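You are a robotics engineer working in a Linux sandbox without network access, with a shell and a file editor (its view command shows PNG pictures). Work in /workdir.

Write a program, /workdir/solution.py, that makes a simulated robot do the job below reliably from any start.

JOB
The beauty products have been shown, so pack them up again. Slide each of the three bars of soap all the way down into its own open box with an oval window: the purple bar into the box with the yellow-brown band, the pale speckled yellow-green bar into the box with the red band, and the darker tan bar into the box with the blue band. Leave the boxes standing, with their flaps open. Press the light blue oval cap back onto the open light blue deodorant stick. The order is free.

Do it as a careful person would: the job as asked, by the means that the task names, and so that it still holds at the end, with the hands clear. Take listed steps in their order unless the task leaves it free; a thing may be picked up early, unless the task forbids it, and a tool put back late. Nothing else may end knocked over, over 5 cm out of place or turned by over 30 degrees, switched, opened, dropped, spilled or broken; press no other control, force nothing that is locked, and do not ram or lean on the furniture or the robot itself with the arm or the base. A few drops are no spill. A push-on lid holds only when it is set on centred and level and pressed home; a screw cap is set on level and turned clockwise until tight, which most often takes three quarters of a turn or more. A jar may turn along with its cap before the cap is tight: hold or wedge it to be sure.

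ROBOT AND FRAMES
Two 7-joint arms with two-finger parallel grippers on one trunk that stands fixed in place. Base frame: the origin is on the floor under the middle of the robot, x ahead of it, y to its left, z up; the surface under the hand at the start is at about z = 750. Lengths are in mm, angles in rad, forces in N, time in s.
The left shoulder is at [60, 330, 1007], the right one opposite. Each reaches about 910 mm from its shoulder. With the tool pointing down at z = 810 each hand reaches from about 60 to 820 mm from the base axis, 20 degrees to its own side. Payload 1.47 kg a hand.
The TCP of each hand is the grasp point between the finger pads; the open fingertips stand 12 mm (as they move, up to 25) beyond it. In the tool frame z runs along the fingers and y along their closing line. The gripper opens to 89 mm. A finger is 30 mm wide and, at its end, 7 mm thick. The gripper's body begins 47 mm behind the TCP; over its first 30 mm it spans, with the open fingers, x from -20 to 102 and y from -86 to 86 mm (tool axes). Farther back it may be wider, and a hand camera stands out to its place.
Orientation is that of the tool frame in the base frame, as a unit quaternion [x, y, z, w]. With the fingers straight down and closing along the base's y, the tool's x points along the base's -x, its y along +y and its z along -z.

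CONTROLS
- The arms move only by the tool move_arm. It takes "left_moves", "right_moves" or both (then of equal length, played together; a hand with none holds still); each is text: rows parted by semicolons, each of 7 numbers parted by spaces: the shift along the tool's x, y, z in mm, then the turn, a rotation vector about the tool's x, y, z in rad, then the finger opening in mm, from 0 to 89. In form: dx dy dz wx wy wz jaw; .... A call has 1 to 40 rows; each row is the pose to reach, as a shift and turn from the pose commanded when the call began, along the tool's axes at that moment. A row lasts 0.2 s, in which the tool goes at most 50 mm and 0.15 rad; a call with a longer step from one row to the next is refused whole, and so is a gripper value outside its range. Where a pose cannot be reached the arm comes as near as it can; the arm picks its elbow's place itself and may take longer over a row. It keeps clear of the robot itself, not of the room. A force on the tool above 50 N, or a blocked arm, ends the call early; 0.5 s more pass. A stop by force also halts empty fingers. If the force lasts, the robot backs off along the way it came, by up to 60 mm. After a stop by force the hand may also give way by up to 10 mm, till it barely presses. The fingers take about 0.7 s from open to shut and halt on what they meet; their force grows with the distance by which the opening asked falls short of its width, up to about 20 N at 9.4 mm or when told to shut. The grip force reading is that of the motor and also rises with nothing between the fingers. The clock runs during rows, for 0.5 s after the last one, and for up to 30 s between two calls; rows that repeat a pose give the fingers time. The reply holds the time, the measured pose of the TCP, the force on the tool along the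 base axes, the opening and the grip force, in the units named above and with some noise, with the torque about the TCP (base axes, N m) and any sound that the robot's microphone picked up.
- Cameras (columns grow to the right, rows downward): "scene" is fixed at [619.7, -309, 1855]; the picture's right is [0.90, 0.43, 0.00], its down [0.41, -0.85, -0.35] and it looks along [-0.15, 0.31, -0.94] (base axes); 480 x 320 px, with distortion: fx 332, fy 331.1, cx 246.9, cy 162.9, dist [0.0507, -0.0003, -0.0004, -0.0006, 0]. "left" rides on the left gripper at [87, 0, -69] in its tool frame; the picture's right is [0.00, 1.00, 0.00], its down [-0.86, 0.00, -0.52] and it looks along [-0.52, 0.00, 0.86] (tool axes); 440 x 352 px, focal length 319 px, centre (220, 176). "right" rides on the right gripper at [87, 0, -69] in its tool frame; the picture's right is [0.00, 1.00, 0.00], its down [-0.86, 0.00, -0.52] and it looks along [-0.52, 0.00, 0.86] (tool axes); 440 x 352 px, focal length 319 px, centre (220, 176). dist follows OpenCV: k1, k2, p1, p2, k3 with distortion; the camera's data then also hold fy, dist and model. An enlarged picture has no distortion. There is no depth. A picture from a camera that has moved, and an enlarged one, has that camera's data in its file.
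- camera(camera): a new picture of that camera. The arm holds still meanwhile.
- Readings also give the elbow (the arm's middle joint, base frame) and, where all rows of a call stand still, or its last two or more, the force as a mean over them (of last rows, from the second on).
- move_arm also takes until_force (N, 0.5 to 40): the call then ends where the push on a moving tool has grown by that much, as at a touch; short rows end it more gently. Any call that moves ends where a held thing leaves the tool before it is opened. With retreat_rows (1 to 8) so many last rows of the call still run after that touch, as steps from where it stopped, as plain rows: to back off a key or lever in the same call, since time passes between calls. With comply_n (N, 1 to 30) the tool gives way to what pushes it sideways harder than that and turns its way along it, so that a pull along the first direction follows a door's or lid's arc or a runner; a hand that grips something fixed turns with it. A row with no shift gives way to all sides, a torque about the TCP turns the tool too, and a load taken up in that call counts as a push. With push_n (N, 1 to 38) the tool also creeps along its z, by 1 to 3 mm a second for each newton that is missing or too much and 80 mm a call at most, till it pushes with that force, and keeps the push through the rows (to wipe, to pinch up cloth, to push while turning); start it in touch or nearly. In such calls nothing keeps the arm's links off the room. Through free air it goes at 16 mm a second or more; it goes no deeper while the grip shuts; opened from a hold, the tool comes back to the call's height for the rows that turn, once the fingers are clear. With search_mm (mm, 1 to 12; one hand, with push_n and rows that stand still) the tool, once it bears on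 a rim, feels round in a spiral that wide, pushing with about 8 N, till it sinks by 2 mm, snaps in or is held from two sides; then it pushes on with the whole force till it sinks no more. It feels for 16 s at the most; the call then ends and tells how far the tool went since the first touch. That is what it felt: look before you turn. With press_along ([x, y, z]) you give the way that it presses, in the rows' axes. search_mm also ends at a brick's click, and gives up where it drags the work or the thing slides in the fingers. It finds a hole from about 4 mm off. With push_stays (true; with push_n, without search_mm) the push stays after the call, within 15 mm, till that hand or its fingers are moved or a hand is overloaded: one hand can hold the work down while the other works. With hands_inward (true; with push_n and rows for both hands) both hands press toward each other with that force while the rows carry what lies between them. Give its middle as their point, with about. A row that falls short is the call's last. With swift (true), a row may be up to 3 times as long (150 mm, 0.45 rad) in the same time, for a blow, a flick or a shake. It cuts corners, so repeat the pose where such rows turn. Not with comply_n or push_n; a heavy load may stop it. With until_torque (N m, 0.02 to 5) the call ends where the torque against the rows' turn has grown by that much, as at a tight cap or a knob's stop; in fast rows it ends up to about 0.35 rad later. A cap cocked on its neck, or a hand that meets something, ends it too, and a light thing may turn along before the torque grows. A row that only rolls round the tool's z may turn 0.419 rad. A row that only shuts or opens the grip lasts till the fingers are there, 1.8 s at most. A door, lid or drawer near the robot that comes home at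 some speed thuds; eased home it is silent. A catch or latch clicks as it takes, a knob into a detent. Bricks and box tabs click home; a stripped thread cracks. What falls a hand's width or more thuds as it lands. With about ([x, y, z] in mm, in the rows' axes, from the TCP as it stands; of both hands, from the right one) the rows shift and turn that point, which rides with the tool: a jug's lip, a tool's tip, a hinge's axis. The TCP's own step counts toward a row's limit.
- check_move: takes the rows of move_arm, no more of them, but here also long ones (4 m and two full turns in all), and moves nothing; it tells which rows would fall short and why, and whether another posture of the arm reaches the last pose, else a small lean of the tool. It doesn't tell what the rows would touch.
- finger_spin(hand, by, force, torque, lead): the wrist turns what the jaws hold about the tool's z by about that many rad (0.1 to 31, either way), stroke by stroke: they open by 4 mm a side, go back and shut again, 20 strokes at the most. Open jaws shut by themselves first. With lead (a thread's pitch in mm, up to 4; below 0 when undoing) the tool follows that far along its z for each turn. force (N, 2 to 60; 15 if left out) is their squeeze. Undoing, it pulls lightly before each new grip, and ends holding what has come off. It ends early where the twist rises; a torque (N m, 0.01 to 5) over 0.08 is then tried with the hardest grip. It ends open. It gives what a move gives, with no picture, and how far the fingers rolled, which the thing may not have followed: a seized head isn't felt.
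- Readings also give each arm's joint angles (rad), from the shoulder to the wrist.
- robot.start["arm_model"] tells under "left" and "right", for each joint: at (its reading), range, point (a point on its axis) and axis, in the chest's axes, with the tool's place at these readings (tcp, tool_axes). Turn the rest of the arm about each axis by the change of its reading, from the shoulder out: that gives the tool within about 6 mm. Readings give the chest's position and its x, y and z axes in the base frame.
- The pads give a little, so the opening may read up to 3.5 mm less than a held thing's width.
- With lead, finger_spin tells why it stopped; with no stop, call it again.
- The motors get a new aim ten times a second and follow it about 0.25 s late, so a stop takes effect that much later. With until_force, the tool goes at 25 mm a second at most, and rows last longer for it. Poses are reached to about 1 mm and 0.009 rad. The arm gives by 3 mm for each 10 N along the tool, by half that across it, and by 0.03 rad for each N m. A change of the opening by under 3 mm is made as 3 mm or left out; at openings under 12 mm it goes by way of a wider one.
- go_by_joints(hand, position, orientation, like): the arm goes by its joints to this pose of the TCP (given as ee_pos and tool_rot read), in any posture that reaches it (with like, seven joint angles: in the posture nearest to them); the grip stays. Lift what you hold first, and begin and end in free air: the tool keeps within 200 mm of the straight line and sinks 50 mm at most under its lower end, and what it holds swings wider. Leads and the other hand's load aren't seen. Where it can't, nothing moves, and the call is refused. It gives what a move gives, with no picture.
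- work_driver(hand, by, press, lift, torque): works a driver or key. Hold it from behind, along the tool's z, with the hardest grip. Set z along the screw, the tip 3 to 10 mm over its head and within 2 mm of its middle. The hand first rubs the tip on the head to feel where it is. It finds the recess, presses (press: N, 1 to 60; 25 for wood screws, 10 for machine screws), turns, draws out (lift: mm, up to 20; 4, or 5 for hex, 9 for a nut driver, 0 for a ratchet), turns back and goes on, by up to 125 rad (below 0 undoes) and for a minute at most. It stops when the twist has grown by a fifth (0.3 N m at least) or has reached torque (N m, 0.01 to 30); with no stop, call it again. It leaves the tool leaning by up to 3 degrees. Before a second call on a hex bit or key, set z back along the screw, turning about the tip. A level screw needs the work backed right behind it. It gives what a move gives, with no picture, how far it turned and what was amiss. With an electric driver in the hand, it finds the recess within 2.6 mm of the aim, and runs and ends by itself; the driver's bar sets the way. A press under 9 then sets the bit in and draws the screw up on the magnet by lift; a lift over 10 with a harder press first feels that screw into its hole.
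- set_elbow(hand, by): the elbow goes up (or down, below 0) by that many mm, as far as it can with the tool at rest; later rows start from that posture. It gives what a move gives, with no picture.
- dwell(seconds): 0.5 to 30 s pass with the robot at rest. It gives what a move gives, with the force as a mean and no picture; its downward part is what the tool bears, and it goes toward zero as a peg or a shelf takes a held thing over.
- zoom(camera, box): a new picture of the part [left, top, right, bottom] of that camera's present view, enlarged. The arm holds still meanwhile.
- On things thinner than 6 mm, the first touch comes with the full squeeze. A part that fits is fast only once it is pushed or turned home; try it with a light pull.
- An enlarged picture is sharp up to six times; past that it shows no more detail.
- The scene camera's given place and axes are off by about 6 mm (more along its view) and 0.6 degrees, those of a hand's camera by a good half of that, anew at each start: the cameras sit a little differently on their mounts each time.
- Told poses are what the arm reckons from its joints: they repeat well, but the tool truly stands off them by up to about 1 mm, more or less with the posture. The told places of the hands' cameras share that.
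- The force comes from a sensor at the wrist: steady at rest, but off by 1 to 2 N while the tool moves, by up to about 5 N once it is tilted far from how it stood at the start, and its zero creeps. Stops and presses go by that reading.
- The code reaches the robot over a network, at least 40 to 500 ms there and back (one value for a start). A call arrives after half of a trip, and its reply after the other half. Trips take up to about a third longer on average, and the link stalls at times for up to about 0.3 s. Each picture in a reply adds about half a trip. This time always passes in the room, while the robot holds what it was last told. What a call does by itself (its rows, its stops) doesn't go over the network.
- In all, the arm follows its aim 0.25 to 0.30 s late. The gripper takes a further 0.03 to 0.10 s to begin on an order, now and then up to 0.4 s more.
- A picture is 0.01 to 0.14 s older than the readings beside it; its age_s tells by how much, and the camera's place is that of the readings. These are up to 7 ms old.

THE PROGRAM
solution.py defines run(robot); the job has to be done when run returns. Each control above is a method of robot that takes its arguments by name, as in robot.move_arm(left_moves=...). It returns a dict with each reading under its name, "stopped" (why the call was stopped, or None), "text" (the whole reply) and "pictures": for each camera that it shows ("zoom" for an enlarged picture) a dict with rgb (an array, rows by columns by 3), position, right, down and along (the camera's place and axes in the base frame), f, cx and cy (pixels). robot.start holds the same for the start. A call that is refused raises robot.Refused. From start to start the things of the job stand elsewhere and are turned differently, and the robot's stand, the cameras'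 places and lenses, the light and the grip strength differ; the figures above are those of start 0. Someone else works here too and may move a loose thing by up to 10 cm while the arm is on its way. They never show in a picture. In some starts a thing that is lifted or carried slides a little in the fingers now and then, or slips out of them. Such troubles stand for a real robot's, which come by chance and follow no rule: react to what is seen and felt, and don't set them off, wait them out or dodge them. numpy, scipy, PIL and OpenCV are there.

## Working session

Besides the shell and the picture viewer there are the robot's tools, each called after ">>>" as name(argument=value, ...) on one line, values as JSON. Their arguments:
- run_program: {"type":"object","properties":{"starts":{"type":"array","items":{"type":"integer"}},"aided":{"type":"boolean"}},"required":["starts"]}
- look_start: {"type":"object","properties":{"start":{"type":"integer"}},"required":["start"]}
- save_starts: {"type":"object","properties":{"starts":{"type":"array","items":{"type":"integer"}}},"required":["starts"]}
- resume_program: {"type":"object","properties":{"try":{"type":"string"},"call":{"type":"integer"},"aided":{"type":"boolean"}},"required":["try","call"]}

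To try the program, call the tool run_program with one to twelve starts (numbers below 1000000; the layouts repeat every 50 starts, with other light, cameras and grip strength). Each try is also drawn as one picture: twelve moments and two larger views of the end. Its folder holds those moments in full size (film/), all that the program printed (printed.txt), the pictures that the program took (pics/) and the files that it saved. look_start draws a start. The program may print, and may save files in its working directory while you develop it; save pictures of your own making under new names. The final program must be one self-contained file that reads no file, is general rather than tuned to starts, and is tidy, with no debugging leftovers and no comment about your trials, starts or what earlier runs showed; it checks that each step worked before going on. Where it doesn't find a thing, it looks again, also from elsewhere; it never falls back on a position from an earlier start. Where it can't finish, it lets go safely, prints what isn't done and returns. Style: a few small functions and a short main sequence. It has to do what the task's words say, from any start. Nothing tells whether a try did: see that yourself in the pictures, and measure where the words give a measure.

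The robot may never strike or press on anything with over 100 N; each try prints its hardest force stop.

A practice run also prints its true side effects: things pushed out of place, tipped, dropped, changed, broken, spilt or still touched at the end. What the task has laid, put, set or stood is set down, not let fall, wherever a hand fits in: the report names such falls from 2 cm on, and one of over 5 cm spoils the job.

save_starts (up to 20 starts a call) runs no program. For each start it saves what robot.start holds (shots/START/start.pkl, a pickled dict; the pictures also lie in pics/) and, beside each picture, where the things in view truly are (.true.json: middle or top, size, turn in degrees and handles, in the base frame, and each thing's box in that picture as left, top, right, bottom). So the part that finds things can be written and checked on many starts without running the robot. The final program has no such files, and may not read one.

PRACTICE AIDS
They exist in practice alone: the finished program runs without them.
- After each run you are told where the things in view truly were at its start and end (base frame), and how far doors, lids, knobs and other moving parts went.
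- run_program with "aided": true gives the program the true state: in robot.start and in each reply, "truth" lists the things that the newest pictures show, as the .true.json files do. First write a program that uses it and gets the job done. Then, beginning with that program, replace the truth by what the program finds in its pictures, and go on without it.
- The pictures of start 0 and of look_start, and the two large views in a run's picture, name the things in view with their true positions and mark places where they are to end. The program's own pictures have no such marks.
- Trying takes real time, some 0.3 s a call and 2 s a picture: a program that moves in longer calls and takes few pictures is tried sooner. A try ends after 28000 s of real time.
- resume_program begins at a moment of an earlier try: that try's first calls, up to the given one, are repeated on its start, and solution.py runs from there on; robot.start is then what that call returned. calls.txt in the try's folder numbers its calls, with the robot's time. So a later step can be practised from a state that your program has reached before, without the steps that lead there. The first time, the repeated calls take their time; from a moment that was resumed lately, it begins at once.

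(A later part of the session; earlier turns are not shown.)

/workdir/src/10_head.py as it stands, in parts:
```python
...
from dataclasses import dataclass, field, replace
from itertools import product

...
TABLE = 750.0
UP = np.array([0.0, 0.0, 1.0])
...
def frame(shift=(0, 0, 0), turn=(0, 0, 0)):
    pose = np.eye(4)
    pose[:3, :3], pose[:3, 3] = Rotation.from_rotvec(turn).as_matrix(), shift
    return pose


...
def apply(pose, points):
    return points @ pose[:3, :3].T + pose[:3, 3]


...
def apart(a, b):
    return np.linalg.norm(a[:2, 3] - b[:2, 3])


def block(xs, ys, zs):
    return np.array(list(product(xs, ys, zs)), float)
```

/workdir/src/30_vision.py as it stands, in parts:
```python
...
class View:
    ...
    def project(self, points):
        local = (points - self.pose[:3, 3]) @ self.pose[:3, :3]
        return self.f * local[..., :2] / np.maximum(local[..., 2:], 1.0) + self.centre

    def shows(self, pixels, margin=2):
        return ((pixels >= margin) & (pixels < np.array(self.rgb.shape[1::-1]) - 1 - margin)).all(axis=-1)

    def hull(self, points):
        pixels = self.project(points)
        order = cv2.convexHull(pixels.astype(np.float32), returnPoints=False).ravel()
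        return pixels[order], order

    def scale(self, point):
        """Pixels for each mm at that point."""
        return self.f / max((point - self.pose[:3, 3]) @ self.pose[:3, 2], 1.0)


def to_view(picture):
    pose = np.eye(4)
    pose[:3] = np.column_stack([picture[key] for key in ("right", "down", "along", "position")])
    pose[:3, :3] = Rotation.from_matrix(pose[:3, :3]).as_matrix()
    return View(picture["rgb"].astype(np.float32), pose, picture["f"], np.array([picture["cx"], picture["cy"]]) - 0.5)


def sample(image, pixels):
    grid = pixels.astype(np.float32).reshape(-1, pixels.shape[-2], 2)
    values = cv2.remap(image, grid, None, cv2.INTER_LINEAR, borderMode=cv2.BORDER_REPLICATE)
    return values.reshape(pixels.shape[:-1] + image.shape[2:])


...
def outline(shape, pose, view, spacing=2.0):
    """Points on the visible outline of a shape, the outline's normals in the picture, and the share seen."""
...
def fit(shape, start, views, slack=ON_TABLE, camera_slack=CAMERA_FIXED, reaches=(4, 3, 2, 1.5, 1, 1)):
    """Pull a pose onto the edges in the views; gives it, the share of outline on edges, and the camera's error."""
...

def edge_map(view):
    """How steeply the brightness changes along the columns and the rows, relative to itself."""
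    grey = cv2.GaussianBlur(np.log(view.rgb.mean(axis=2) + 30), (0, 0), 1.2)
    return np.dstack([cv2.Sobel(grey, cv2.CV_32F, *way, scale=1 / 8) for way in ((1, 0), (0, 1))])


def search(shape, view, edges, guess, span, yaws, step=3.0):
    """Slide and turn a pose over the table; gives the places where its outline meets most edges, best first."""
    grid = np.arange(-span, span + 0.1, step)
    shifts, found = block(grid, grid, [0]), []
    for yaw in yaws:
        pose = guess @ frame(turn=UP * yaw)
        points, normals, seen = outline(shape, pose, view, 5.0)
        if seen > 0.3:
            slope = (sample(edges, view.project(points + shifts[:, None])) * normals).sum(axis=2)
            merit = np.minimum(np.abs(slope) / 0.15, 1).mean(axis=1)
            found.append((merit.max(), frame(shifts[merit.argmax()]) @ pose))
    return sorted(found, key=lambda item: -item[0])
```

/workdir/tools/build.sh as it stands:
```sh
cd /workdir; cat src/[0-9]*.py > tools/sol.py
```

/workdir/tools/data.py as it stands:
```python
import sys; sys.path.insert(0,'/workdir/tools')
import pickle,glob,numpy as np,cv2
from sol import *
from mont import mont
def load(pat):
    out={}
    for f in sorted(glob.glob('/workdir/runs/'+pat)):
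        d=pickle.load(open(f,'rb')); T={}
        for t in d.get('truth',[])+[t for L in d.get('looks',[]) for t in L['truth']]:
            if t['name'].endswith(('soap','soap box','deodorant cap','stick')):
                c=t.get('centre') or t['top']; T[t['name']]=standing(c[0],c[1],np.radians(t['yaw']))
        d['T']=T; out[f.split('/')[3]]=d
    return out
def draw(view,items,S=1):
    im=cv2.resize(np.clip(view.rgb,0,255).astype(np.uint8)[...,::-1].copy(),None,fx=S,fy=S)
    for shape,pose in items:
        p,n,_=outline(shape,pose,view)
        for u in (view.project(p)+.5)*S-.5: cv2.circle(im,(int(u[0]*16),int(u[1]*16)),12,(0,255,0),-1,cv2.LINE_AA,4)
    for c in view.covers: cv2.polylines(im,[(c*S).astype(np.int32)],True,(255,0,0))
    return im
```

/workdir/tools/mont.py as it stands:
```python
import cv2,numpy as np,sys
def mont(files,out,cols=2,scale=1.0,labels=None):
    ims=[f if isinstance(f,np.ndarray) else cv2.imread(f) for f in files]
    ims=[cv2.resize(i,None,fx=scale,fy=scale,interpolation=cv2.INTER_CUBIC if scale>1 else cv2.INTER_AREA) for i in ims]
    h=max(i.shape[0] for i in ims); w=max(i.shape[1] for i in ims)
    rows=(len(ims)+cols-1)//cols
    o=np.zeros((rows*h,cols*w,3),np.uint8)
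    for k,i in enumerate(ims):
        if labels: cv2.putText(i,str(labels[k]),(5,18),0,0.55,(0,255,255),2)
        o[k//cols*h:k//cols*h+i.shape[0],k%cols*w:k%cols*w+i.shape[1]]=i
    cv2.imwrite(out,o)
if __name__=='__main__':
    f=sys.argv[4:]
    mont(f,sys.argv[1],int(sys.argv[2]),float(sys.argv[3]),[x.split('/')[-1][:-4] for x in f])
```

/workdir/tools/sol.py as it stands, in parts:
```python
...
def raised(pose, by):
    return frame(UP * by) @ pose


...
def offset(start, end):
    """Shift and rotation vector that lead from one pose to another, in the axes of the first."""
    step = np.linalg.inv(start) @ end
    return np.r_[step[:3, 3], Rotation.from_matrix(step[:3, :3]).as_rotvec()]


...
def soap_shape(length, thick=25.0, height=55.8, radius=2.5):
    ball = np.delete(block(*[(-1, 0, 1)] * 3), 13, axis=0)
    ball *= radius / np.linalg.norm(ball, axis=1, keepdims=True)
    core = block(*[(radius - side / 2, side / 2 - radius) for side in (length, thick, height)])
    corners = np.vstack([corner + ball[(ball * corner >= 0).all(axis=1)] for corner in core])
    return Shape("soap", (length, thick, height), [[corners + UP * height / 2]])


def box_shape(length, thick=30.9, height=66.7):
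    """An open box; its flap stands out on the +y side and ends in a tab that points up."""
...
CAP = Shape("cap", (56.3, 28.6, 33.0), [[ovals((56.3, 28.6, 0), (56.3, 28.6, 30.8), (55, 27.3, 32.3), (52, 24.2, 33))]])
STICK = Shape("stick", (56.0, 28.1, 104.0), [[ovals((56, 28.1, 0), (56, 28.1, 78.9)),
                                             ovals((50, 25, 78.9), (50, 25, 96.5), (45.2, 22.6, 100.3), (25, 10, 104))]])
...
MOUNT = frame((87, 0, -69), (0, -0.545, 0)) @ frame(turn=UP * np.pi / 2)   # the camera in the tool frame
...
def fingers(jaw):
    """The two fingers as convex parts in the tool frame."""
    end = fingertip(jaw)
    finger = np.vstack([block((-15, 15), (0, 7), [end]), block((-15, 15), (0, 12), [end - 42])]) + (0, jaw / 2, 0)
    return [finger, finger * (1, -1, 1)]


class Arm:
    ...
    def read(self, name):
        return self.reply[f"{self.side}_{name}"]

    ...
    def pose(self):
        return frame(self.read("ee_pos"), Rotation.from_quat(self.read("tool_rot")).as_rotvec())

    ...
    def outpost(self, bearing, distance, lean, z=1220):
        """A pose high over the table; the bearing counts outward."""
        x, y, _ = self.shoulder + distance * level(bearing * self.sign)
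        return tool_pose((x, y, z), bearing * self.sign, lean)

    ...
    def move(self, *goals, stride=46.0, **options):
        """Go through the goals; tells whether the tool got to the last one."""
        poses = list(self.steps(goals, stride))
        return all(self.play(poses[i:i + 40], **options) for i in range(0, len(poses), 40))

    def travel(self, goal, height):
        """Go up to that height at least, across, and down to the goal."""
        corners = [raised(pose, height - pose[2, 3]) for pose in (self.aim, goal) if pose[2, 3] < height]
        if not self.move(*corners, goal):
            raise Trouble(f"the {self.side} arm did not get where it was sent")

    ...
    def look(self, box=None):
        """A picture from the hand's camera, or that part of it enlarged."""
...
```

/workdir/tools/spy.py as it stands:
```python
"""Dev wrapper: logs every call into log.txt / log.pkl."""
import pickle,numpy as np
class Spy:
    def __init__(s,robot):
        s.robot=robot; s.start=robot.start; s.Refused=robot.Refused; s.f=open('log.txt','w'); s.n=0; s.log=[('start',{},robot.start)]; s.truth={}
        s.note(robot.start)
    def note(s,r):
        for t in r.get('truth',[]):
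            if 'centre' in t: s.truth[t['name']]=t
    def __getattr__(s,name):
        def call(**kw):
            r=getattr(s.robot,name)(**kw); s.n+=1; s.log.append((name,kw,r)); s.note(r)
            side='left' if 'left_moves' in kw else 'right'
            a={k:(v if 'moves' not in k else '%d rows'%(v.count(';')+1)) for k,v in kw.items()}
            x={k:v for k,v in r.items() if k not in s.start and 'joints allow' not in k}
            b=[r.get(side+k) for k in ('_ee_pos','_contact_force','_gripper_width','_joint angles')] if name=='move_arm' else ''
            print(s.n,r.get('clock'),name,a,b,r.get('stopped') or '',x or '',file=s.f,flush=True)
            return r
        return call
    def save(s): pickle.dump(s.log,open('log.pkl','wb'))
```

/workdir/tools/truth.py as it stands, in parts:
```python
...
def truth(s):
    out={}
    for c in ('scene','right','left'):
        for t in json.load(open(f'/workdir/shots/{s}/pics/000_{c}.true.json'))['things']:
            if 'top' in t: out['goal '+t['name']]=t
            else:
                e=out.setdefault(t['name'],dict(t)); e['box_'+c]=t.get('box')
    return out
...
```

View /workdir/view/a.png

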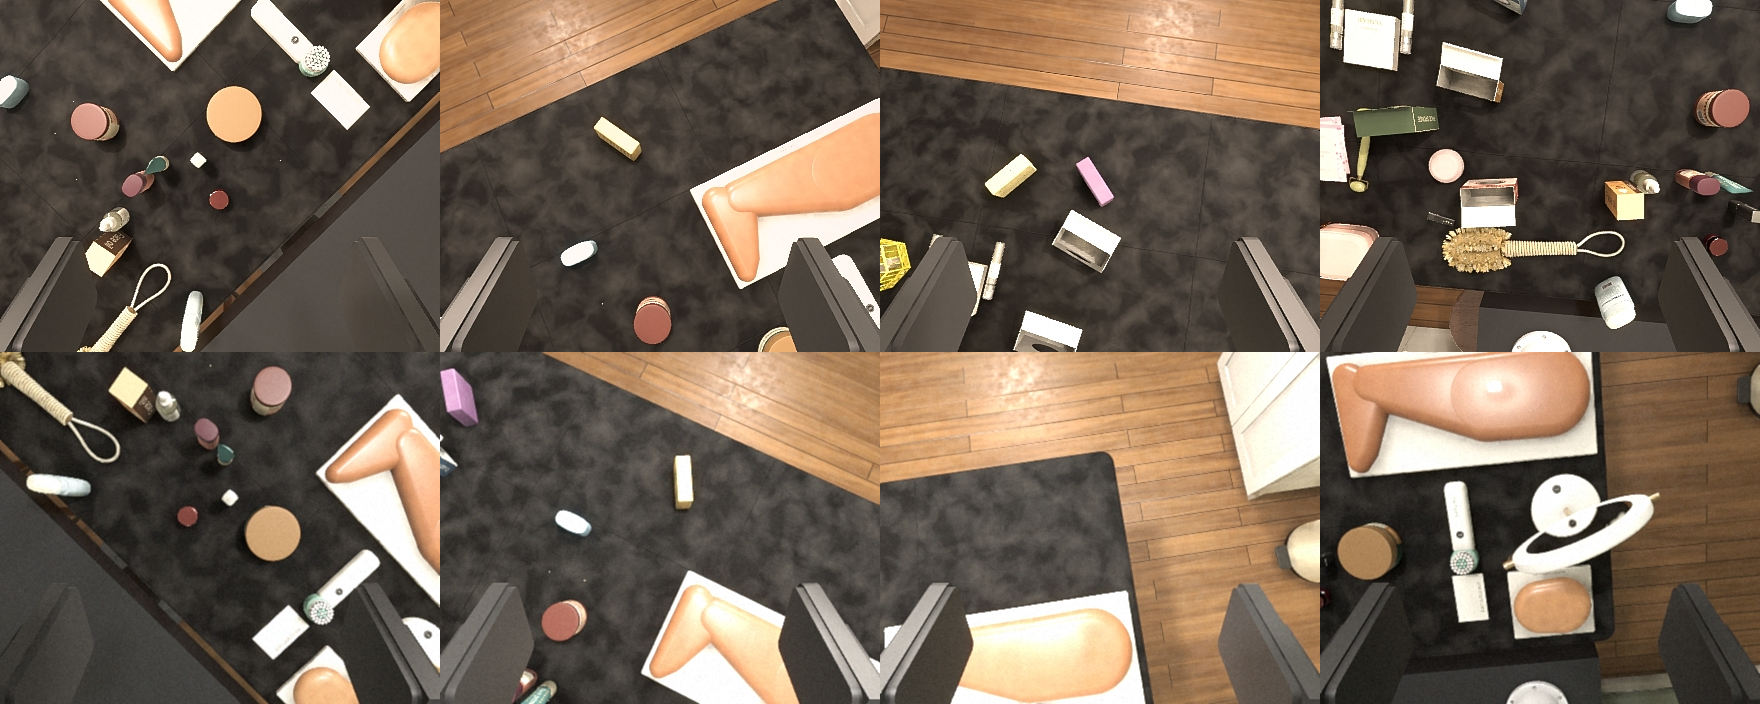

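```bash
cd /workdir && cat > solution.py <<'E'
import sys; sys.path.insert(0,'/workdir/tools')
from sol import *
from spy import Spy
import pickle
def run(robot):
    robot=Spy(robot)
    arms=[Arm(robot,s) for s in ('left','right')]
    out={'views':[]}
    if arms[1].pose[1,3]>-20:
        a=arms[1]
        try: a.move(raised(a.aim,1220-a.aim[2,3]),a.outpost(0.1,430,0.35))
        finally: print(a.reply['text'][:700],file=robot.f)
    for a in arms[::-1][:1]: a.travel(a.outpost(0.1,430,0.35),960)
    for a in arms:
        for b,r,l in ((-0.8,450,0.45),(-0.45,700,0.6),(0.15,700,0.6),(0.1,430,0.35)):
            g=a.outpost(b,r,l); a.travel(g,960); e=offset(g,a.pose); v=a.look(); pic=robot.log[-1][2]['pictures'][a.side]
            p0=a.pose; a.reply=robot.dwell(seconds=0.5)
            out['views'].append((a.side,a.pose,pic,a.read('joint angles'),e,offset(a.pose@MOUNT,v.pose),offset(g,a.pose)))
    out['truth']=list(robot.truth.values())
    pickle.dump(out,open('sweep.pkl','wb'))
E
```

```text
(no output)
```

>>> run_program(starts=[184,193,191,198,162], aided=true)

```text
start 184: the program ran to its end; ended at 43 s after 26 calls; force stops 0; side effects: none; picture: runs/012_start184/film.png
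truly, at the start (base frame, mm): lavender soap middle [829.0, 356.0, 778.0], turned 144.0 degrees; lavender soap box top [627.0, 351.0, 752.0], turned -70.0 degrees; mint soap middle [920.0, 531.0, 778.0], turned 157.0 degrees; mint soap box top [773.0, 644.0, 752.0], turned -69.0 degrees; oatmeal soap middle [810.0, 82.0, 778.0], turned 81.0 degrees; oatmeal soap box top [575.0, 250.0, 752.0], turned 143.0 degrees; deodorant stick middle [228.0, 245.0, 802.0], turned 150.0 degrees; foundation cap middle [463.0, 111.0, 820.0], turned 99.0 degrees; primer tube middle [462.0, 69.0, 804.0], turned -79.0 degrees; lipstick cap middle [418.0, 14.0, 797.0], turned 93.0 degrees; body butter jar lid middle [583.0, 90.0, 808.0], turned 104.0 degrees; cleansing balm jar lid middle [428.0, -78.0, 787.0], turned 77.0 degrees; lipstick middle [418.0, 14.0, 781.0], turned 93.0 degrees; foundation bottle middle [463.0, 111.0, 788.0], turned 99.0 degrees; face sponge box flap middle [515.0, 597.0, 854.0], turned to -0.0 degrees (shut 0.0, open 160.0); oil dropper middle [450.0, 191.0, 802.0], turned 104.0 degrees
truly, at the end (base frame, mm): lavender soap middle [829.0, 356.0, 778.0], turned 144.0 degrees; lavender soap box top [627.0, 351.0, 752.0], turned -70.0 degrees; mint soap middle [920.0, 531.0, 778.0], turned 157.0 degrees; mint soap box top [773.0, 644.0, 752.0], turned -69.0 degrees; oatmeal soap middle [810.0, 82.0, 778.0], turned 81.0 degrees; oatmeal soap box top [575.0, 250.0, 752.0], turned 143.0 degrees; deodorant stick middle [228.0, 245.0, 802.0], turned 150.0 degrees; mirror head middle [465.0, -420.0, 950.0], turned to 0.0 degrees (shut 0.0, open 35.0); face oil box flap middle [422.0, 229.0, 844.0], turned to -0.0 degrees (shut 0.0, open 160.0); oatmeal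 soap box flap middle [556.0, 225.0, 823.0], turned to 160.0 degrees (shut 0.0, open 160.0); face sponge box flap middle [515.0, 597.0, 854.0], turned to -0.0 degrees (shut 0.0, open 160.0); lavender soap box flap middle [656.0, 362.0, 823.0], turned to 160.0 degrees (shut 0.0, open 160.0); oil dropper middle [450.0, 191.0, 802.0], turned 104.0 degrees
truly, parts that move: face sponge box flap turns from 0 (shut) to 160 (open) degrees: -0 at the start, -0 to -0 on the way, -0 at the end; mirror head turns from 0 (shut) to 35 (open) degrees: 0 at the start, 0 to 0 on the way, 0 at the end; zip case lid turns from 0 (shut) to 115 (open) degrees: -0 at the start, -0 to -0 on the way, -0 at the end; small roller stone turns from 0 (shut) to 360 (open) degrees: 1.3 at the start, 1.3 to 1.3 on the way, 1.3 at the end; face oil box flap turns from 0 (shut) to 160 (open) degrees: -0 at the start, -0 to -0 on the way, -0 at the end; lavender soap box flap turns from 0 (shut) to 160 (open) degrees: 160 at the start, 160 to 160 on the way, 160 at the end; oatmeal soap box flap turns from 0 (shut) to 160 (open) degrees: 160 at the start, 160 to 160 on the way, 160 at the end

start 193: the program ran to its end; ended at 41 s after 25 calls; force stops 0; side effects: none; picture: runs/012_start193/film.png
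truly, at the start (base frame, mm): lavender soap middle [335.0, 108.0, 778.0], turned 38.0 degrees; lavender soap box top [379.0, 12.0, 752.0], turned 174.0 degrees; mint soap middle [244.0, -70.0, 778.0], turned -88.0 degrees; oatmeal soap middle [240.0, 213.0, 778.0], turned -51.0 degrees; oatmeal soap box top [641.0, 110.0, 752.0], turned 14.0 degrees; deodorant stick middle [939.0, 351.0, 802.0], turned 98.0 degrees; lavender soap box flap middle [376.0, -19.0, 823.0], turned to 160.0 degrees (shut 0.0, open 160.0); deodorant cap middle [470.0, 340.0, 767.0], turned -90.0 degrees; body butter jar lid middle [617.0, 410.0, 808.0], turned -76.0 degrees; body butter jar middle [617.0, 410.0, 780.0], turned -76.0 degrees; lavender soap box middle [379.0, 12.0, 783.0], turned 174.0 degrees; mint soap box flap middle [461.0, 208.0, 823.0], turned to 160.0 degrees (shut 0.0, open 160.0); mint soap box middle [491.0, 214.0, 783.0], turned 100.0 degrees; perfume vial middle [521.0, -107.0, 758.0], turned -93.0 degrees; foundation cap middle [737.0, 389.0, 820.0], turned -82.0 degrees; perfume sample box flap middle [523.0, -161.0, 759.0], turned to 0.0 degrees (shut 0.0, open 160.0)
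truly, at the end (base frame, mm): lavender soap middle [335.0, 108.0, 778.0], turned 38.0 degrees; lavender soap box top [379.0, 12.0, 752.0], turned 174.0 degrees; mint soap middle [244.0, -70.0, 778.0], turned -88.0 degrees; mint soap box top [491.0, 214.0, 752.0], turned 100.0 degrees; oatmeal soap middle [240.0, 213.0, 778.0], turned -51.0 degrees; oatmeal soap box top [641.0, 110.0, 752.0], turned 14.0 degrees; deodorant stick middle [939.0, 351.0, 802.0], turned 98.0 degrees; silk hydrangea bunch middle [682.0, -369.0, 876.0], turned -90.0 degrees; black cage lid middle [575.0, -400.0, 844.0], turned to -0.0 degrees (shut 0.0, open 105.0); yellow cage lid middle [545.0, -298.0, 835.0], turned to -0.0 degrees (shut 0.0, open 105.0); body butter jar lid middle [617.0, 410.0, 808.0], turned -76.0 degrees; mint soap box flap middle [461.0, 208.0, 823.0], turned to 160.0 degrees (shut 0.0, open 160.0); deodorant cap middle [470.0, 340.0, 767.0], turned -90.0 degrees; glass flower jar middle [682.0, -368.0, 829.0], turned -117.0 degrees; black wire cage middle [577.0, -398.0, 788.0], turned -70.0 degrees
truly, parts that move: lavender soap box flap turns from 0 (shut) to 160 (open) degrees: 160 at the start, 160 to 160 on the way, 160 at the end; mint soap box flap turns from 0 (shut) to 160 (open) degrees: 160 at the start, 160 to 160 on the way, 160 at the end; perfume sample box flap turns from 0 (shut) to 160 (open) degrees: 0 at the start, 0 to 0 on the way, 0 at the end; black cage lid turns from 0 (shut) to 105 (open) degrees: -0 at the start, -0 to -0 on the way, -0 at the end; yellow cage lid turns from 0 (shut) to 105 (open) degrees: -0 at the start, -0 to -0 on the way, -0 at the end; yellow cage hook turns from 0 (shut) to 80 (open) degrees: -0 at the start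, -0 to -0 on the way, -0 at the end; face sponge box flap turns from 0 (shut) to 160 (open) degrees: -0 at the start, -0 to -0 on the way, -0 at the end; oatmeal soap box flap turns from 0 (shut) to 160 (open) degrees: 160 at the start, 160 to 160 on the way, 160 at the end

start 191: the program ran to its end; ended at 42 s after 25 calls; force stops 0; side effects: none; picture: runs/012_start191/film.png
truly, at the start (base frame, mm): lavender soap middle [419.0, -68.0, 778.0], turned -31.0 degrees; lavender soap box top [462.0, -134.0, 752.0], turned 9.0 degrees; mint soap middle [306.0, -63.0, 778.0], turned -54.0 degrees; mint soap box top [480.0, 61.0, 752.0], turned 39.0 degrees; oatmeal soap middle [356.0, 41.0, 778.0], turned 27.0 degrees; oatmeal soap box top [624.0, -35.0, 752.0], turned 31.0 degrees; deodorant stick middle [775.0, 32.0, 802.0], turned 78.0 degrees; lavender soap box flap middle [457.0, -103.0, 823.0], turned to 160.0 degrees (shut 0.0, open 160.0); mint soap box flap middle [460.0, 85.0, 823.0], turned to 160.0 degrees (shut 0.0, open 160.0); lavender soap box middle [462.0, -134.0, 783.0], turned 9.0 degrees; deodorant cap middle [470.0, 190.0, 767.0], turned -90.0 degrees; oatmeal soap box flap middle [608.0, -8.0, 823.0], turned to 160.0 degrees (shut 0.0, open 160.0); mint soap box middle [480.0, 61.0, 783.0], turned 39.0 degrees; perfume vial middle [521.0, -257.0, 758.0], turned -93.0 degrees; body butter jar lid middle [617.0, 260.0, 808.0], turned -76.0 degrees; perfume cap middle [565.0, -259.0, 758.0], turned -93.0 degrees
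truly, at the end (base frame, mm): lavender soap middle [419.0, -68.0, 778.0], turned -31.0 degrees; lavender soap box top [462.0, -134.0, 752.0], turned 9.0 degrees; mint soap middle [306.0, -63.0, 778.0], turned -54.0 degrees; mint soap box top [480.0, 61.0, 752.0], turned 39.0 degrees; oatmeal soap middle [356.0, 41.0, 778.0], turned 27.0 degrees; oatmeal soap box top [624.0, -35.0, 752.0], turned 31.0 degrees; deodorant stick middle [775.0, 32.0, 802.0], turned 78.0 degrees; silk hydrangea bunch middle [682.0, -519.0, 876.0], turned -90.0 degrees; yellow cage lid middle [545.0, -448.0, 835.0], turned to -0.0 degrees (shut 0.0, open 105.0); black cage lid middle [575.0, -550.0, 844.0], turned to -0.0 degrees (shut 0.0, open 105.0); face sponge box flap middle [685.0, -247.0, 854.0], turned to -0.0 degrees (shut 0.0, open 160.0); body butter jar lid middle [617.0, 260.0, 808.0], turned -76.0 degrees
truly, parts that move: lavender soap box flap turns from 0 (shut) to 160 (open) degrees: 160 at the start, 160 to 160 on the way, 160 at the end; mint soap box flap turns from 0 (shut) to 160 (open) degrees: 160 at the start, 160 to 160 on the way, 160 at the end; oatmeal soap box flap turns from 0 (shut) to 160 (open) degrees: 160 at the start, 160 to 160 on the way, 160 at the end; black cage lid turns from 0 (shut) to 105 (open) degrees: -0 at the start, -0 to -0 on the way, -0 at the end; face sponge box flap turns from 0 (shut) to 160 (open) degrees: -0 at the start, -0 to -0 on the way, -0 at the end; face oil box flap turns from 0 (shut) to 160 (open) degrees: -0 at the start, -0 to -0 on the way, -0 at the end; mirror head turns from 0 (shut) to 35 (open) degrees: 0 at the start, 0 to 0 on the way, 0 at the end; diffuser gift box flap turns from 0 (shut) to 160 (open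) degrees: -0 at the start, -0 to -0 on the way, -0 at the end

start 198: the program ran to its end; ended at 38 s after 25 calls; force stops 0; side effects: none; picture: runs/012_start198/film.png
truly, at the start (base frame, mm): lavender soap middle [385.0, -156.0, 778.0], turned -84.0 degrees; lavender soap box top [636.0, 224.0, 752.0], turned 74.0 degrees; mint soap middle [524.0, -107.0, 778.0], turned 96.0 degrees; mint soap box top [562.0, 91.0, 752.0], turned 0.0 degrees; oatmeal soap middle [326.0, 282.0, 778.0], turned -104.0 degrees; oatmeal soap box top [657.0, -27.0, 752.0], turned 89.0 degrees; deodorant stick middle [800.0, 113.0, 802.0], turned -169.0 degrees; lavender soap box flap middle [606.0, 233.0, 823.0], turned to 160.0 degrees (shut 0.0, open 160.0); mint soap box flap middle [562.0, 122.0, 823.0], turned to 160.0 degrees (shut 0.0, open 160.0); deodorant cap middle [570.0, 240.0, 767.0], turned -90.0 degrees; oatmeal soap box flap middle [626.0, -27.0, 823.0], turned to 160.0 degrees (shut 0.0, open 160.0); lavender soap box middle [636.0, 224.0, 783.0], turned 74.0 degrees; mint soap box middle [562.0, 91.0, 783.0], turned 0.0 degrees; perfume vial middle [621.0, -207.0, 758.0], turned -93.0 degrees; oatmeal soap box middle [657.0, -27.0, 783.0], turned 89.0 degrees; body butter jar lid middle [717.0, 310.0, 808.0], turned -76.0 degrees
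truly, at the end (base frame, mm): lavender soap middle [385.0, -156.0, 778.0], turned -84.0 degrees; mint soap middle [524.0, -107.0, 778.0], turned 96.0 degrees; mint soap box top [562.0, 91.0, 752.0], turned 0.0 degrees; oatmeal soap middle [326.0, 282.0, 778.0], turned -104.0 degrees; oatmeal soap box top [657.0, -27.0, 752.0], turned 89.0 degrees; deodorant stick middle [800.0, 113.0, 802.0], turned -169.0 degrees; yellow cage lid middle [645.0, -398.0, 835.0], turned to -0.0 degrees (shut 0.0, open 105.0); silk hydrangea bunch middle [782.0, -469.0, 876.0], turned -90.0 degrees; lavender soap box flap middle [606.0, 233.0, 823.0], turned to 160.0 degrees (shut 0.0, open 160.0); black cage lid middle [675.0, -500.0, 844.0], turned to -0.0 degrees (shut 0.0, open 105.0)
truly, parts that move: lavender soap box flap turns from 0 (shut) to 160 (open) degrees: 160 at the start, 160 to 160 on the way, 160 at the end; mint soap box flap turns from 0 (shut) to 160 (open) degrees: 160 at the start, 160 to 160 on the way, 160 at the end; oatmeal soap box flap turns from 0 (shut) to 160 (open) degrees: 160 at the start, 160 to 160 on the way, 160 at the end; yellow cage lid turns from 0 (shut) to 105 (open) degrees: -0 at the start, -0 to -0 on the way, -0 at the end; black cage lid turns from 0 (shut) to 105 (open) degrees: -0 at the start, -0 to -0 on the way, -0 at the end; face sponge box flap turns from 0 (shut) to 160 (open) degrees: -0 at the start, -0 to -0 on the way, -0 at the end; face oil box flap turns from 0 (shut) to 160 (open) degrees: -0 at the start, -0 to -0 on the way, -0 at the end; diffuser gift box flap turns from 0 (shut) to 160 (open) degrees: -0 at the start, -0 to -0 on the way, -0 at the end

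start 162: the program ran to its end; ended at 43 s after 25 calls; force stops 0; side effects: none; picture: runs/012_start162/film.png
truly, at the start (base frame, mm): lavender soap middle [473.0, 87.0, 778.0], turned -129.0 degrees; lavender soap box top [690.0, -129.0, 752.0], turned -7.0 degrees; mint soap middle [356.0, -253.0, 778.0], turned 171.0 degrees; mint soap box top [516.0, -125.0, 752.0], turned -35.0 degrees; oatmeal soap middle [289.0, -13.0, 778.0], turned -20.0 degrees; oatmeal soap box top [671.0, 97.0, 752.0], turned 97.0 degrees; deodorant stick middle [901.0, 194.0, 802.0], turned 38.0 degrees; deodorant cap middle [520.0, 190.0, 767.0], turned -90.0 degrees; oatmeal soap box flap middle [640.0, 93.0, 823.0], turned to 160.0 degrees (shut 0.0, open 160.0); mint soap box flap middle [534.0, -100.0, 823.0], turned to 160.0 degrees (shut 0.0, open 160.0); body butter jar lid middle [667.0, 260.0, 808.0], turned -76.0 degrees; mint soap box middle [516.0, -125.0, 783.0], turned -35.0 degrees; oatmeal soap box middle [671.0, 97.0, 783.0], turned 97.0 degrees; body butter jar middle [667.0, 260.0, 780.0], turned -76.0 degrees; perfume vial middle [571.0, -257.0, 758.0], turned -93.0 degrees; foundation cap middle [787.0, 239.0, 820.0], turned -81.0 degrees
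truly, at the end (base frame, mm): lavender soap middle [473.0, 87.0, 778.0], turned -129.0 degrees; lavender soap box top [690.0, -129.0, 752.0], turned -7.0 degrees; mint soap middle [356.0, -253.0, 778.0], turned 171.0 degrees; mint soap box top [516.0, -125.0, 752.0], turned -35.0 degrees; oatmeal soap middle [289.0, -13.0, 778.0], turned -20.0 degrees; oatmeal soap box top [671.0, 97.0, 752.0], turned 97.0 degrees; deodorant stick middle [901.0, 194.0, 802.0], turned 38.0 degrees; silk hydrangea bunch middle [733.0, -518.0, 876.0], turned -90.0 degrees; yellow cage lid middle [595.0, -448.0, 835.0], turned to -0.0 degrees (shut 0.0, open 105.0); black cage lid middle [625.0, -550.0, 844.0], turned to -0.0 degrees (shut 0.0, open 105.0)
truly, parts that move: oatmeal soap box flap turns from 0 (shut) to 160 (open) degrees: 160 at the start, 160 to 160 on the way, 160 at the end; mint soap box flap turns from 0 (shut) to 160 (open) degrees: 160 at the start, 160 to 160 on the way, 160 at the end; yellow cage lid turns from 0 (shut) to 105 (open) degrees: -0 at the start, -0 to -0 on the way, -0 at the end; black cage lid turns from 0 (shut) to 105 (open) degrees: -0 at the start, -0 to -0 on the way, -0 at the end; face oil box flap turns from 0 (shut) to 160 (open) degrees: -0 at the start, -0 to -0 on the way, -0 at the end; lavender soap box flap turns from 0 (shut) to 160 (open) degrees: 160 at the start, 160 to 160 on the way, 160 at the end; mirror head turns from 0 (shut) to 35 (open) degrees: 0 at the start, 0 to 0 on the way, 0 at the end; face sponge box flap turns from 0 (shut) to 160 (open) degrees: -0 at the start, -0 to -0 on the way, -0 at the end
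```

```bash
cd /workdir && head -12 runs/012_start184/log.txt | cut -c1-700; python - <<'E'
import sys; sys.path.insert(0,'/workdir/tools')
from data import *
np.set_printoptions(precision=2,suppress=True,linewidth=160)
d=load('012*/sweep.pkl')['012_start198']
for v in d['views']: print(v[4]*[1,1,1,1e3,1e3,1e3],v[5]*[1,1,1,1e3,1e3,1e3],v[6]*[1,1,1,1e3,1e3,1e3])
mont([v[2]['rgb'][...,::-1].copy() for v in d['views']],'view/a.png',4,1)
E
```

```text
1 6.9 move_arm {'right_moves': '30 rows'} [[487.6, -372.9, 1220.1], [0.4, 0.2, 0.5], 88.8, [0.066, -0.363, -0.12, 1.784, -0.061, 1.37, 0.045]]  
clock: 6.9
left_ee_pos: [371.1, 522.1, 1095.9]
left_tool_rot: [0.0, 1.0, 0.0, 0.0]
left_contact_force: [-0.1, -0.3, 0.0]
left_moment: [0.05, 0.0, 0.0]
left_gripper_width: 88.8
left_grasp_force: 0.0
left_joint angles: [-1.112, -0.426, 0.433, 2.04, 0.175, 1.492, 2.416]
left_elbow: [45.0, 250.9, 1294.1]
right_ee_pos: [487.6, -372.9, 1220.1]
right_tool_rot: [0.984, -0.047, 0.173, 0.01]
[-0.31  0.16 -0.7   0.82  3.7  -7.54] [-0.18  0.13  0.2   0.45 -0.38 -3.25] [-0.43  0.44 -0.76 -1.98  4.53 -3.6 ]
[ 0.44  0.06 -2.    0.89  2.06 -1.93] [ 0.05  0.79  0.09  1.18 -1.32  1.38] [ 0.48 -0.03 -1.73  0.89  2.06 -1.93]
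[ 1.    0.01 -0.28 -5.52 -1.71  3.74] [-0.05  0.72  1.04  0.07 -1.45 -0.34] [ 1.35  0.12 -0.65 -6.25  0.24  5.6 ]
[ 1.71  1.24  1.26  2.56 -1.79  0.94] [-0.38  0.18  0.73  1.3   0.57  0.34] [1.74 1.24 1.17 2.48 0.52 0.83]
[-0.17 -0.5   0.81 -1.25  0.34 -3.6 ] [-1.05  0.42  0.05  0.15  0.98 -0.25] [-0.53 -0.15  0.41 -0.21  2.9  -3.36]
[ 0.94  0.11 -1.29 -1.46 -2.8   0.18] [ 0.    0.87 -0.57  1.14 -0.23  0.25] [ 0.7   0.06 -1.1  -1.46 -2.8   0.18]
[-0.01 -0.44  0.36  1.85  0.48 -4.87] [ 0.06  0.63 -0.35  1.19  0.55  0.37] [-0.01 -0.44  0.36  1.27  0.44 -2.97]
[-0.6  -1.16  2.33 -2.18  6.42 -0.77] [ 0.42  1.62 -0.3   4.8  -0.19  0.75] [ 0.   -1.35  0.32 -2.38  2.49 -0.81]
```

View /workdir/view/a.png

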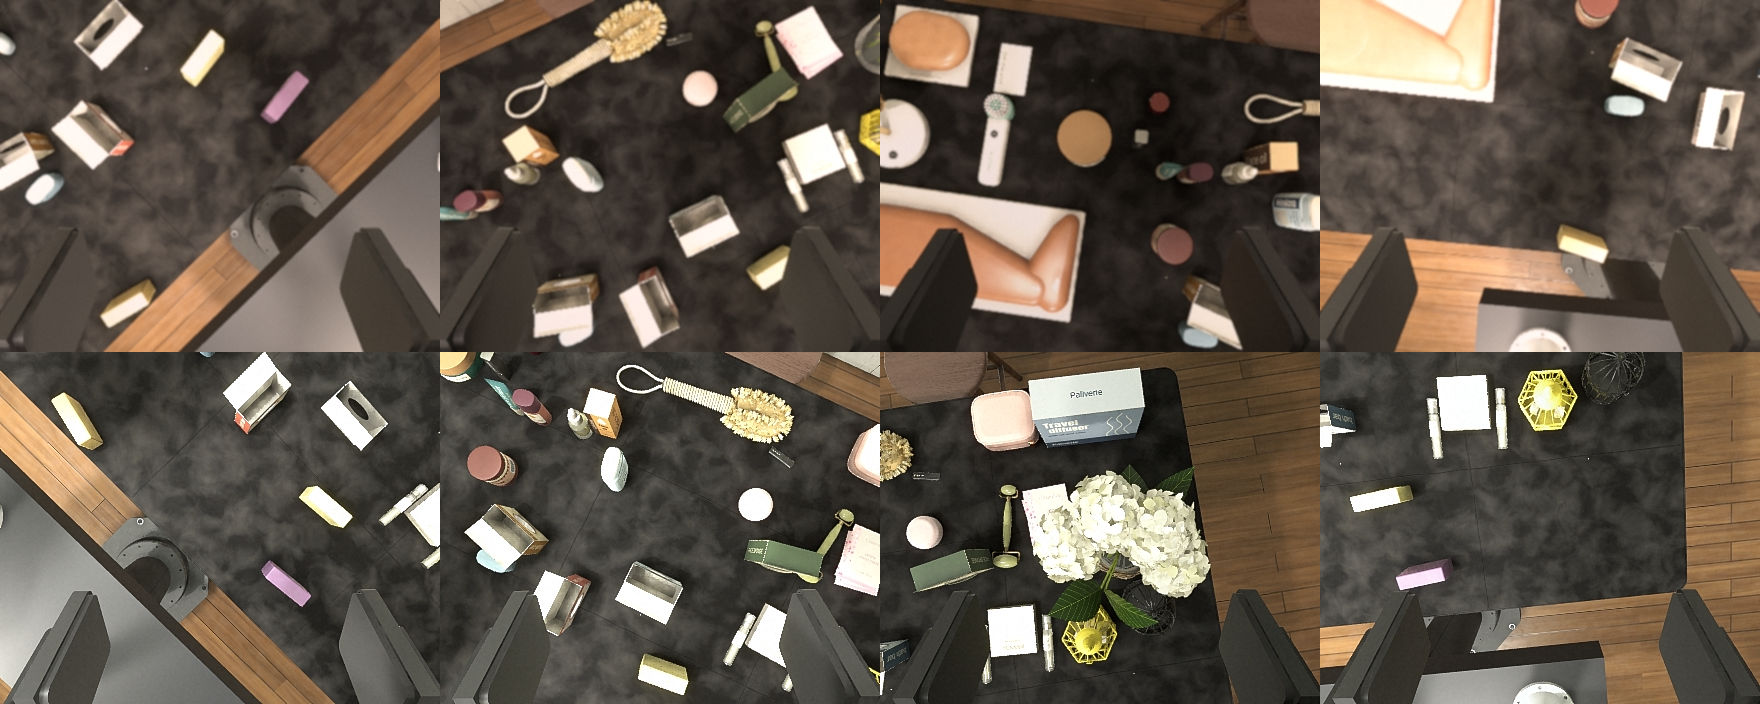

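```bash
cd /workdir
python - <<'E'
s=open('/workdir/src/30_vision.py').read()
i=s.index('def search(')
s=s[:i]+'''def search(shape, view, guess, spots, turns):
    """For each spot, the pose there whose outline meets most edges, and how well; guess is a pose nearby."""
    shifts, merits = spots - guess[:3, 3], []
    poses = [frame(guess[:3, 3], UP * turn) @ frame(-guess[:3, 3]) @ guess for turn in turns]
    for pose in poses:
        points, normals, seen = outline(shape, pose, view, 6.0)
        if seen < 0.3:
            merits.append(np.zeros(len(spots)))
            continue
        slope = (sample(view.edges, view.project(points + shifts[:, None])) * normals).sum(axis=2)
        merits.append(np.minimum(np.abs(slope) / 0.15, 1).mean(axis=1) * min(seen + 0.3, 1))
    return [(merit.max(), frame(shift) @ poses[merit.argmax()]) for merit, shift in zip(np.transpose(merits), shifts)]


def candidates(shape, view, count=5):
    """The likeliest poses of a standing shape anywhere in a view."""
    spots = block(np.arange(150, 1030, 4), np.arange(-760, 760, 4), [TABLE])
    tops = view.project(spots + UP * shape.size[2] + (0, 0, 0))
    spots, tops = spots[view.shows(tops, 10)], tops[view.shows(tops, 10)]
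    spots = spots[view.bright[tuple(tops.astype(int).T[::-1])]]
    cells, found, best = spots[:, 0] // 100 * 100 + spots[:, 1] // 100, [], []
    turns = np.arange(0, 2 * np.pi if shape.kind == "box" else np.pi, np.pi / 18)
    for cell in np.unique(cells):
        near = spots[cells == cell]
        found += search(shape, view, frame(near.mean(axis=0)), near, turns)
    for merit, pose in sorted(found, key=lambda item: -item[0])[:400]:
        if len(best) < count and all(apart(pose, other) > 15 for other in best):
            best.append(pose)
    return best
'''
s=s.replace('''    def scale(self, point):''','''    @cached_property
    def edges(self):
        """How steeply the brightness changes along the rows and the columns, relative to itself."""
        grey = cv2.GaussianBlur(np.log(self.rgb.mean(axis=2) + 30), (0, 0), 1.2)
        return np.dstack([cv2.Sobel(grey, cv2.CV_32F, *way, scale=1 / 8) for way in ((1, 0), (0, 1))])

    @cached_property
    def bright(self):
        grey = cv2.dilate(self.rgb.max(axis=2), np.ones((5, 5)))
        return grey > 120

    def scale(self, point):''')
i=s.index('def edge_map'); j=s.index('def search(')
s=s[:i]+s[j:]
open('/workdir/src/30_vision.py','w').write(s)
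s=open('/workdir/src/10_head.py').read()
s=s.replace('from itertools','from functools import cached_property\nfrom itertools')
s=s.replace("return np.array(list(product(xs, ys, zs)), float)","return np.stack(np.meshgrid(xs, ys, zs, indexing=\"ij\"), axis=-1).reshape(-1, 3).astype(float)")
open('/workdir/src/10_head.py','w').write(s)
E
sh tools/build.sh; cat > /tmp/d.py <<'E'
import sys,time; sys.path.insert(0,'/workdir/tools')
from data import *
np.set_printoptions(precision=2,suppress=True,linewidth=160)
D=load('01[12]*/sweep.pkl')
for k,d in D.items():
    V=[]
    for v in d['views']:
        w=to_view(v[2]); w.covers=[w.hull(apply(v[1],f))[0] for f in fingers(89)]; V.append(w)
    for sh in (box_shape(87),soap_shape(79),CAP,STICK):
        t=time.time(); C=[]
        for v in V:
            for p in candidates(sh,v):
                p,s,_=fit(sh,p,[v],reaches=(5,4,3,2,2)); C.append((s,p))
        t1=time.time()-t
        C.sort(key=lambda c:-c[0]); B=[]
        for s,p in C:
            if len(B)<8 and all(apart(p,q)>15 for _,q in B): B.append((s,p))
        out=[]
        for s,p in B:
            ss=sorted([fit(sh,p,[v],reaches=(5,4,3,2,2))[1] for v in V if outline(sh,p,v)[2]>0.7],reverse=True)
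            n=min(d['T'],key=lambda n:apart(p,d['T'][n])); e=apart(p,d['T'][n])
            out.append(f"{(n[:3]+n[-3:]+'%.0f'%e) if e<25 else '%d,%d'%tuple(p[:2,3])}:"+'/'.join('%d'%(100*x) for x in ss))
        print(k[-3:],sh.kind,round(t1),' '.join(out))
E
time python /tmp/d.py
```

```text
170 box 33 minbox1:95 oatbox0:93 581,490:95 765,-152:6/5 761,448:85 503,-217:21/18/13 579,473:66 612,485:79
170 soap 6 minoap2:100 lavoap2:98/88 oatoap1:95/76 771,-146:5/2 494,-235:80/59/51 463,-235:75/40/34 oatbox6:73 591,481:67/20
170 cap 5 729,159:97/94 425,269:37/24 784,-145:9/5 lavoap11:74/12 212,252:74/63/29 deoick1:73/69/67 oatoap14:67/54 456,72:64/37/21
170 stick 7 deoick3:100/94/92 583,94:69/47/30/29/19 oatbox16:73 727,142:67/66 424,229:30/25 oatbox19:69 deoick17:76/62/21 oatoap6:60/59
162 box 32 minbox3:96/96/45 683,-128:94/90/88/68 oatbox3:85/42/35/28 532,-102:77/46/41/23 703,-130:69/67/63 642,98:66/56/41/31 693,-99:59/56/48/47 957,-556:58
162 soap 6 minoap6:100/100/66 lavoap8:99/96/72 oatoap3:93/83 oatbox23:90/39/26/24 765,587:86 683,-105:83/58/48/40 936,-456:82 oatbox6:77/53/53/45
162 cap 5 deocap7:100/100/99 707,-144:71/69/51/41 922,220:67/50/9 lavoap9:70/67/32/19 oatoap19:70/58/47 678,-527:69/44 lavoap15:68/57/48 596,-366:66/51
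162 stick 7 deoick8:98/97/97 674,276:71/16/15 lavoap9:69/50/13 665,252:60/29/22 524,218:62/11/5 805,-165:60/30/13 lavoap9:62/28/11 minbox12:56/53/35
184 box 36 769,638:96 576,249:96/88/36 621,348:95/89 708,-152:20/5 506,-179:23/22/13 706,-113:29/19/3 775,622:61 557,258:59/59/48
184 soap 8 minoap6:100 oatoap5:99/98 lavoap0:100/84 656,365:82/12 708,-101:35/28/18/9 548,215:79/18/11 463,-239:78/45/1 492,-239:79/48/22
184 cap 7 726,156:100/100 559,260:79/46/29/25 405,-238:71/53/44 lavoap15:72/51/37 181,222:72/16/13 504,-235:69/67/55/51 647,698:32 deoick3:66/65/65
184 stick 8 deoick1:100/100/99 725,139:70/66 578,96:72/44/32/29/26 411,220:60/56/49 329,227:58/48/21 725,156:57/49 lavoap5:56/31 765,643:55
191 box 31 minbox4:94/37/17 lavbox2:93/85/80 oatbox3:88/84/60/29 458,87:88/34/29 465,-104:73/43/37 616,-8:65/54/35/27 oatoap11:26/19 877,-120:42/26
191 soap 6 minoap2:100/96 lavoap2:98/84/56 oatoap4:82/73/66 lavbox22:83/46/44 minbox6:81/46/46/25 716,585:77 oatbox4:77/55/47/31 oatbox11:76/49/29/25
191 cap 7 deocap4:100/93/73 740,253:70/40 735,276:77/27 oatoap12:73/31/20 lavoap16:69/57/24 751,149:38/20 466,-64:66/26/23/21 788,-340:60/22/11
191 stick 8 deoick3:99/88 733,242:74 615,255:71/41/24/20 570,-446:67/44 lavoap15:63/28/7 735,-347:61/23 759,-169:61/61 deocap19:58/20/19
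193 box 35 minbox2:94/93/87 lavbox1:89/87 639,110:92/88/87/86 375,-19:91/79 461,211:62/50/35 540,-143:59/45/21/17 756,-232:58/34 572,-140:49/30/17
193 soap 7 minoap1:100/100 lavoap1:99/99 oatoap3:94/91/90 454,195:84/12/11 oatoap24:81/72/47 620,147:80/54/47/7 465,224:76/12 646,152:71/51/35/5
193 cap 7 deocap1:98 554,-322:98/53/44 lavoap14:44/39 oatoap12:75/75/44 678,-88:72/50/36/32 oatoap10:72/69/41 222,233:71/71/29 574,-317:66/44/35/22
193 stick 8 deoick1:99 oatoap13:82/57/37 570,-303:68 deocap10:69 360,-18:61/28/22 489,242:58 658,109:60/52/30/24 547,-240:55/26/15
198 box 34 minbox1:97/92/86/80/65 oatbox5:92/77/73/39 lavbox6:85/60/58 627,-30:83/44/35/34 minbox16:62/57/55/55/39 1014,-502:61 786,-182:58/26/18 684,-276:57/24/11
198 soap 8 minoap1:100/100/100/96 oatoap4:100/90/83 lavoap2:98/90/87 552,127:75/62/58/4 572,128:85/76/63/52/10 620,-24:83/56/12/9 minbox6:83/65/57/51/49 lavbox7:81/80/47/28
198 cap 7 deocap4:100/95/63/51/44 618,-400:78/48 977,160:74/69/69 minoap15:74/46/46/39 minoap23:72/44/31/30/15 lavoap23:70/62/15 lavoap10:71/69/47 622,-424:68/48
198 stick 7 deoick3:99/89/70 716,297:73/46 minoap15:71/38/29/17 deocap16:69/27/8 lavoap5:60/51/31 minbox16:68/46/41/35/26 642,-391:63/45 647,-412:57/26
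real	5m32.593s
user	5m25.643s
sys	0m6.914s
```

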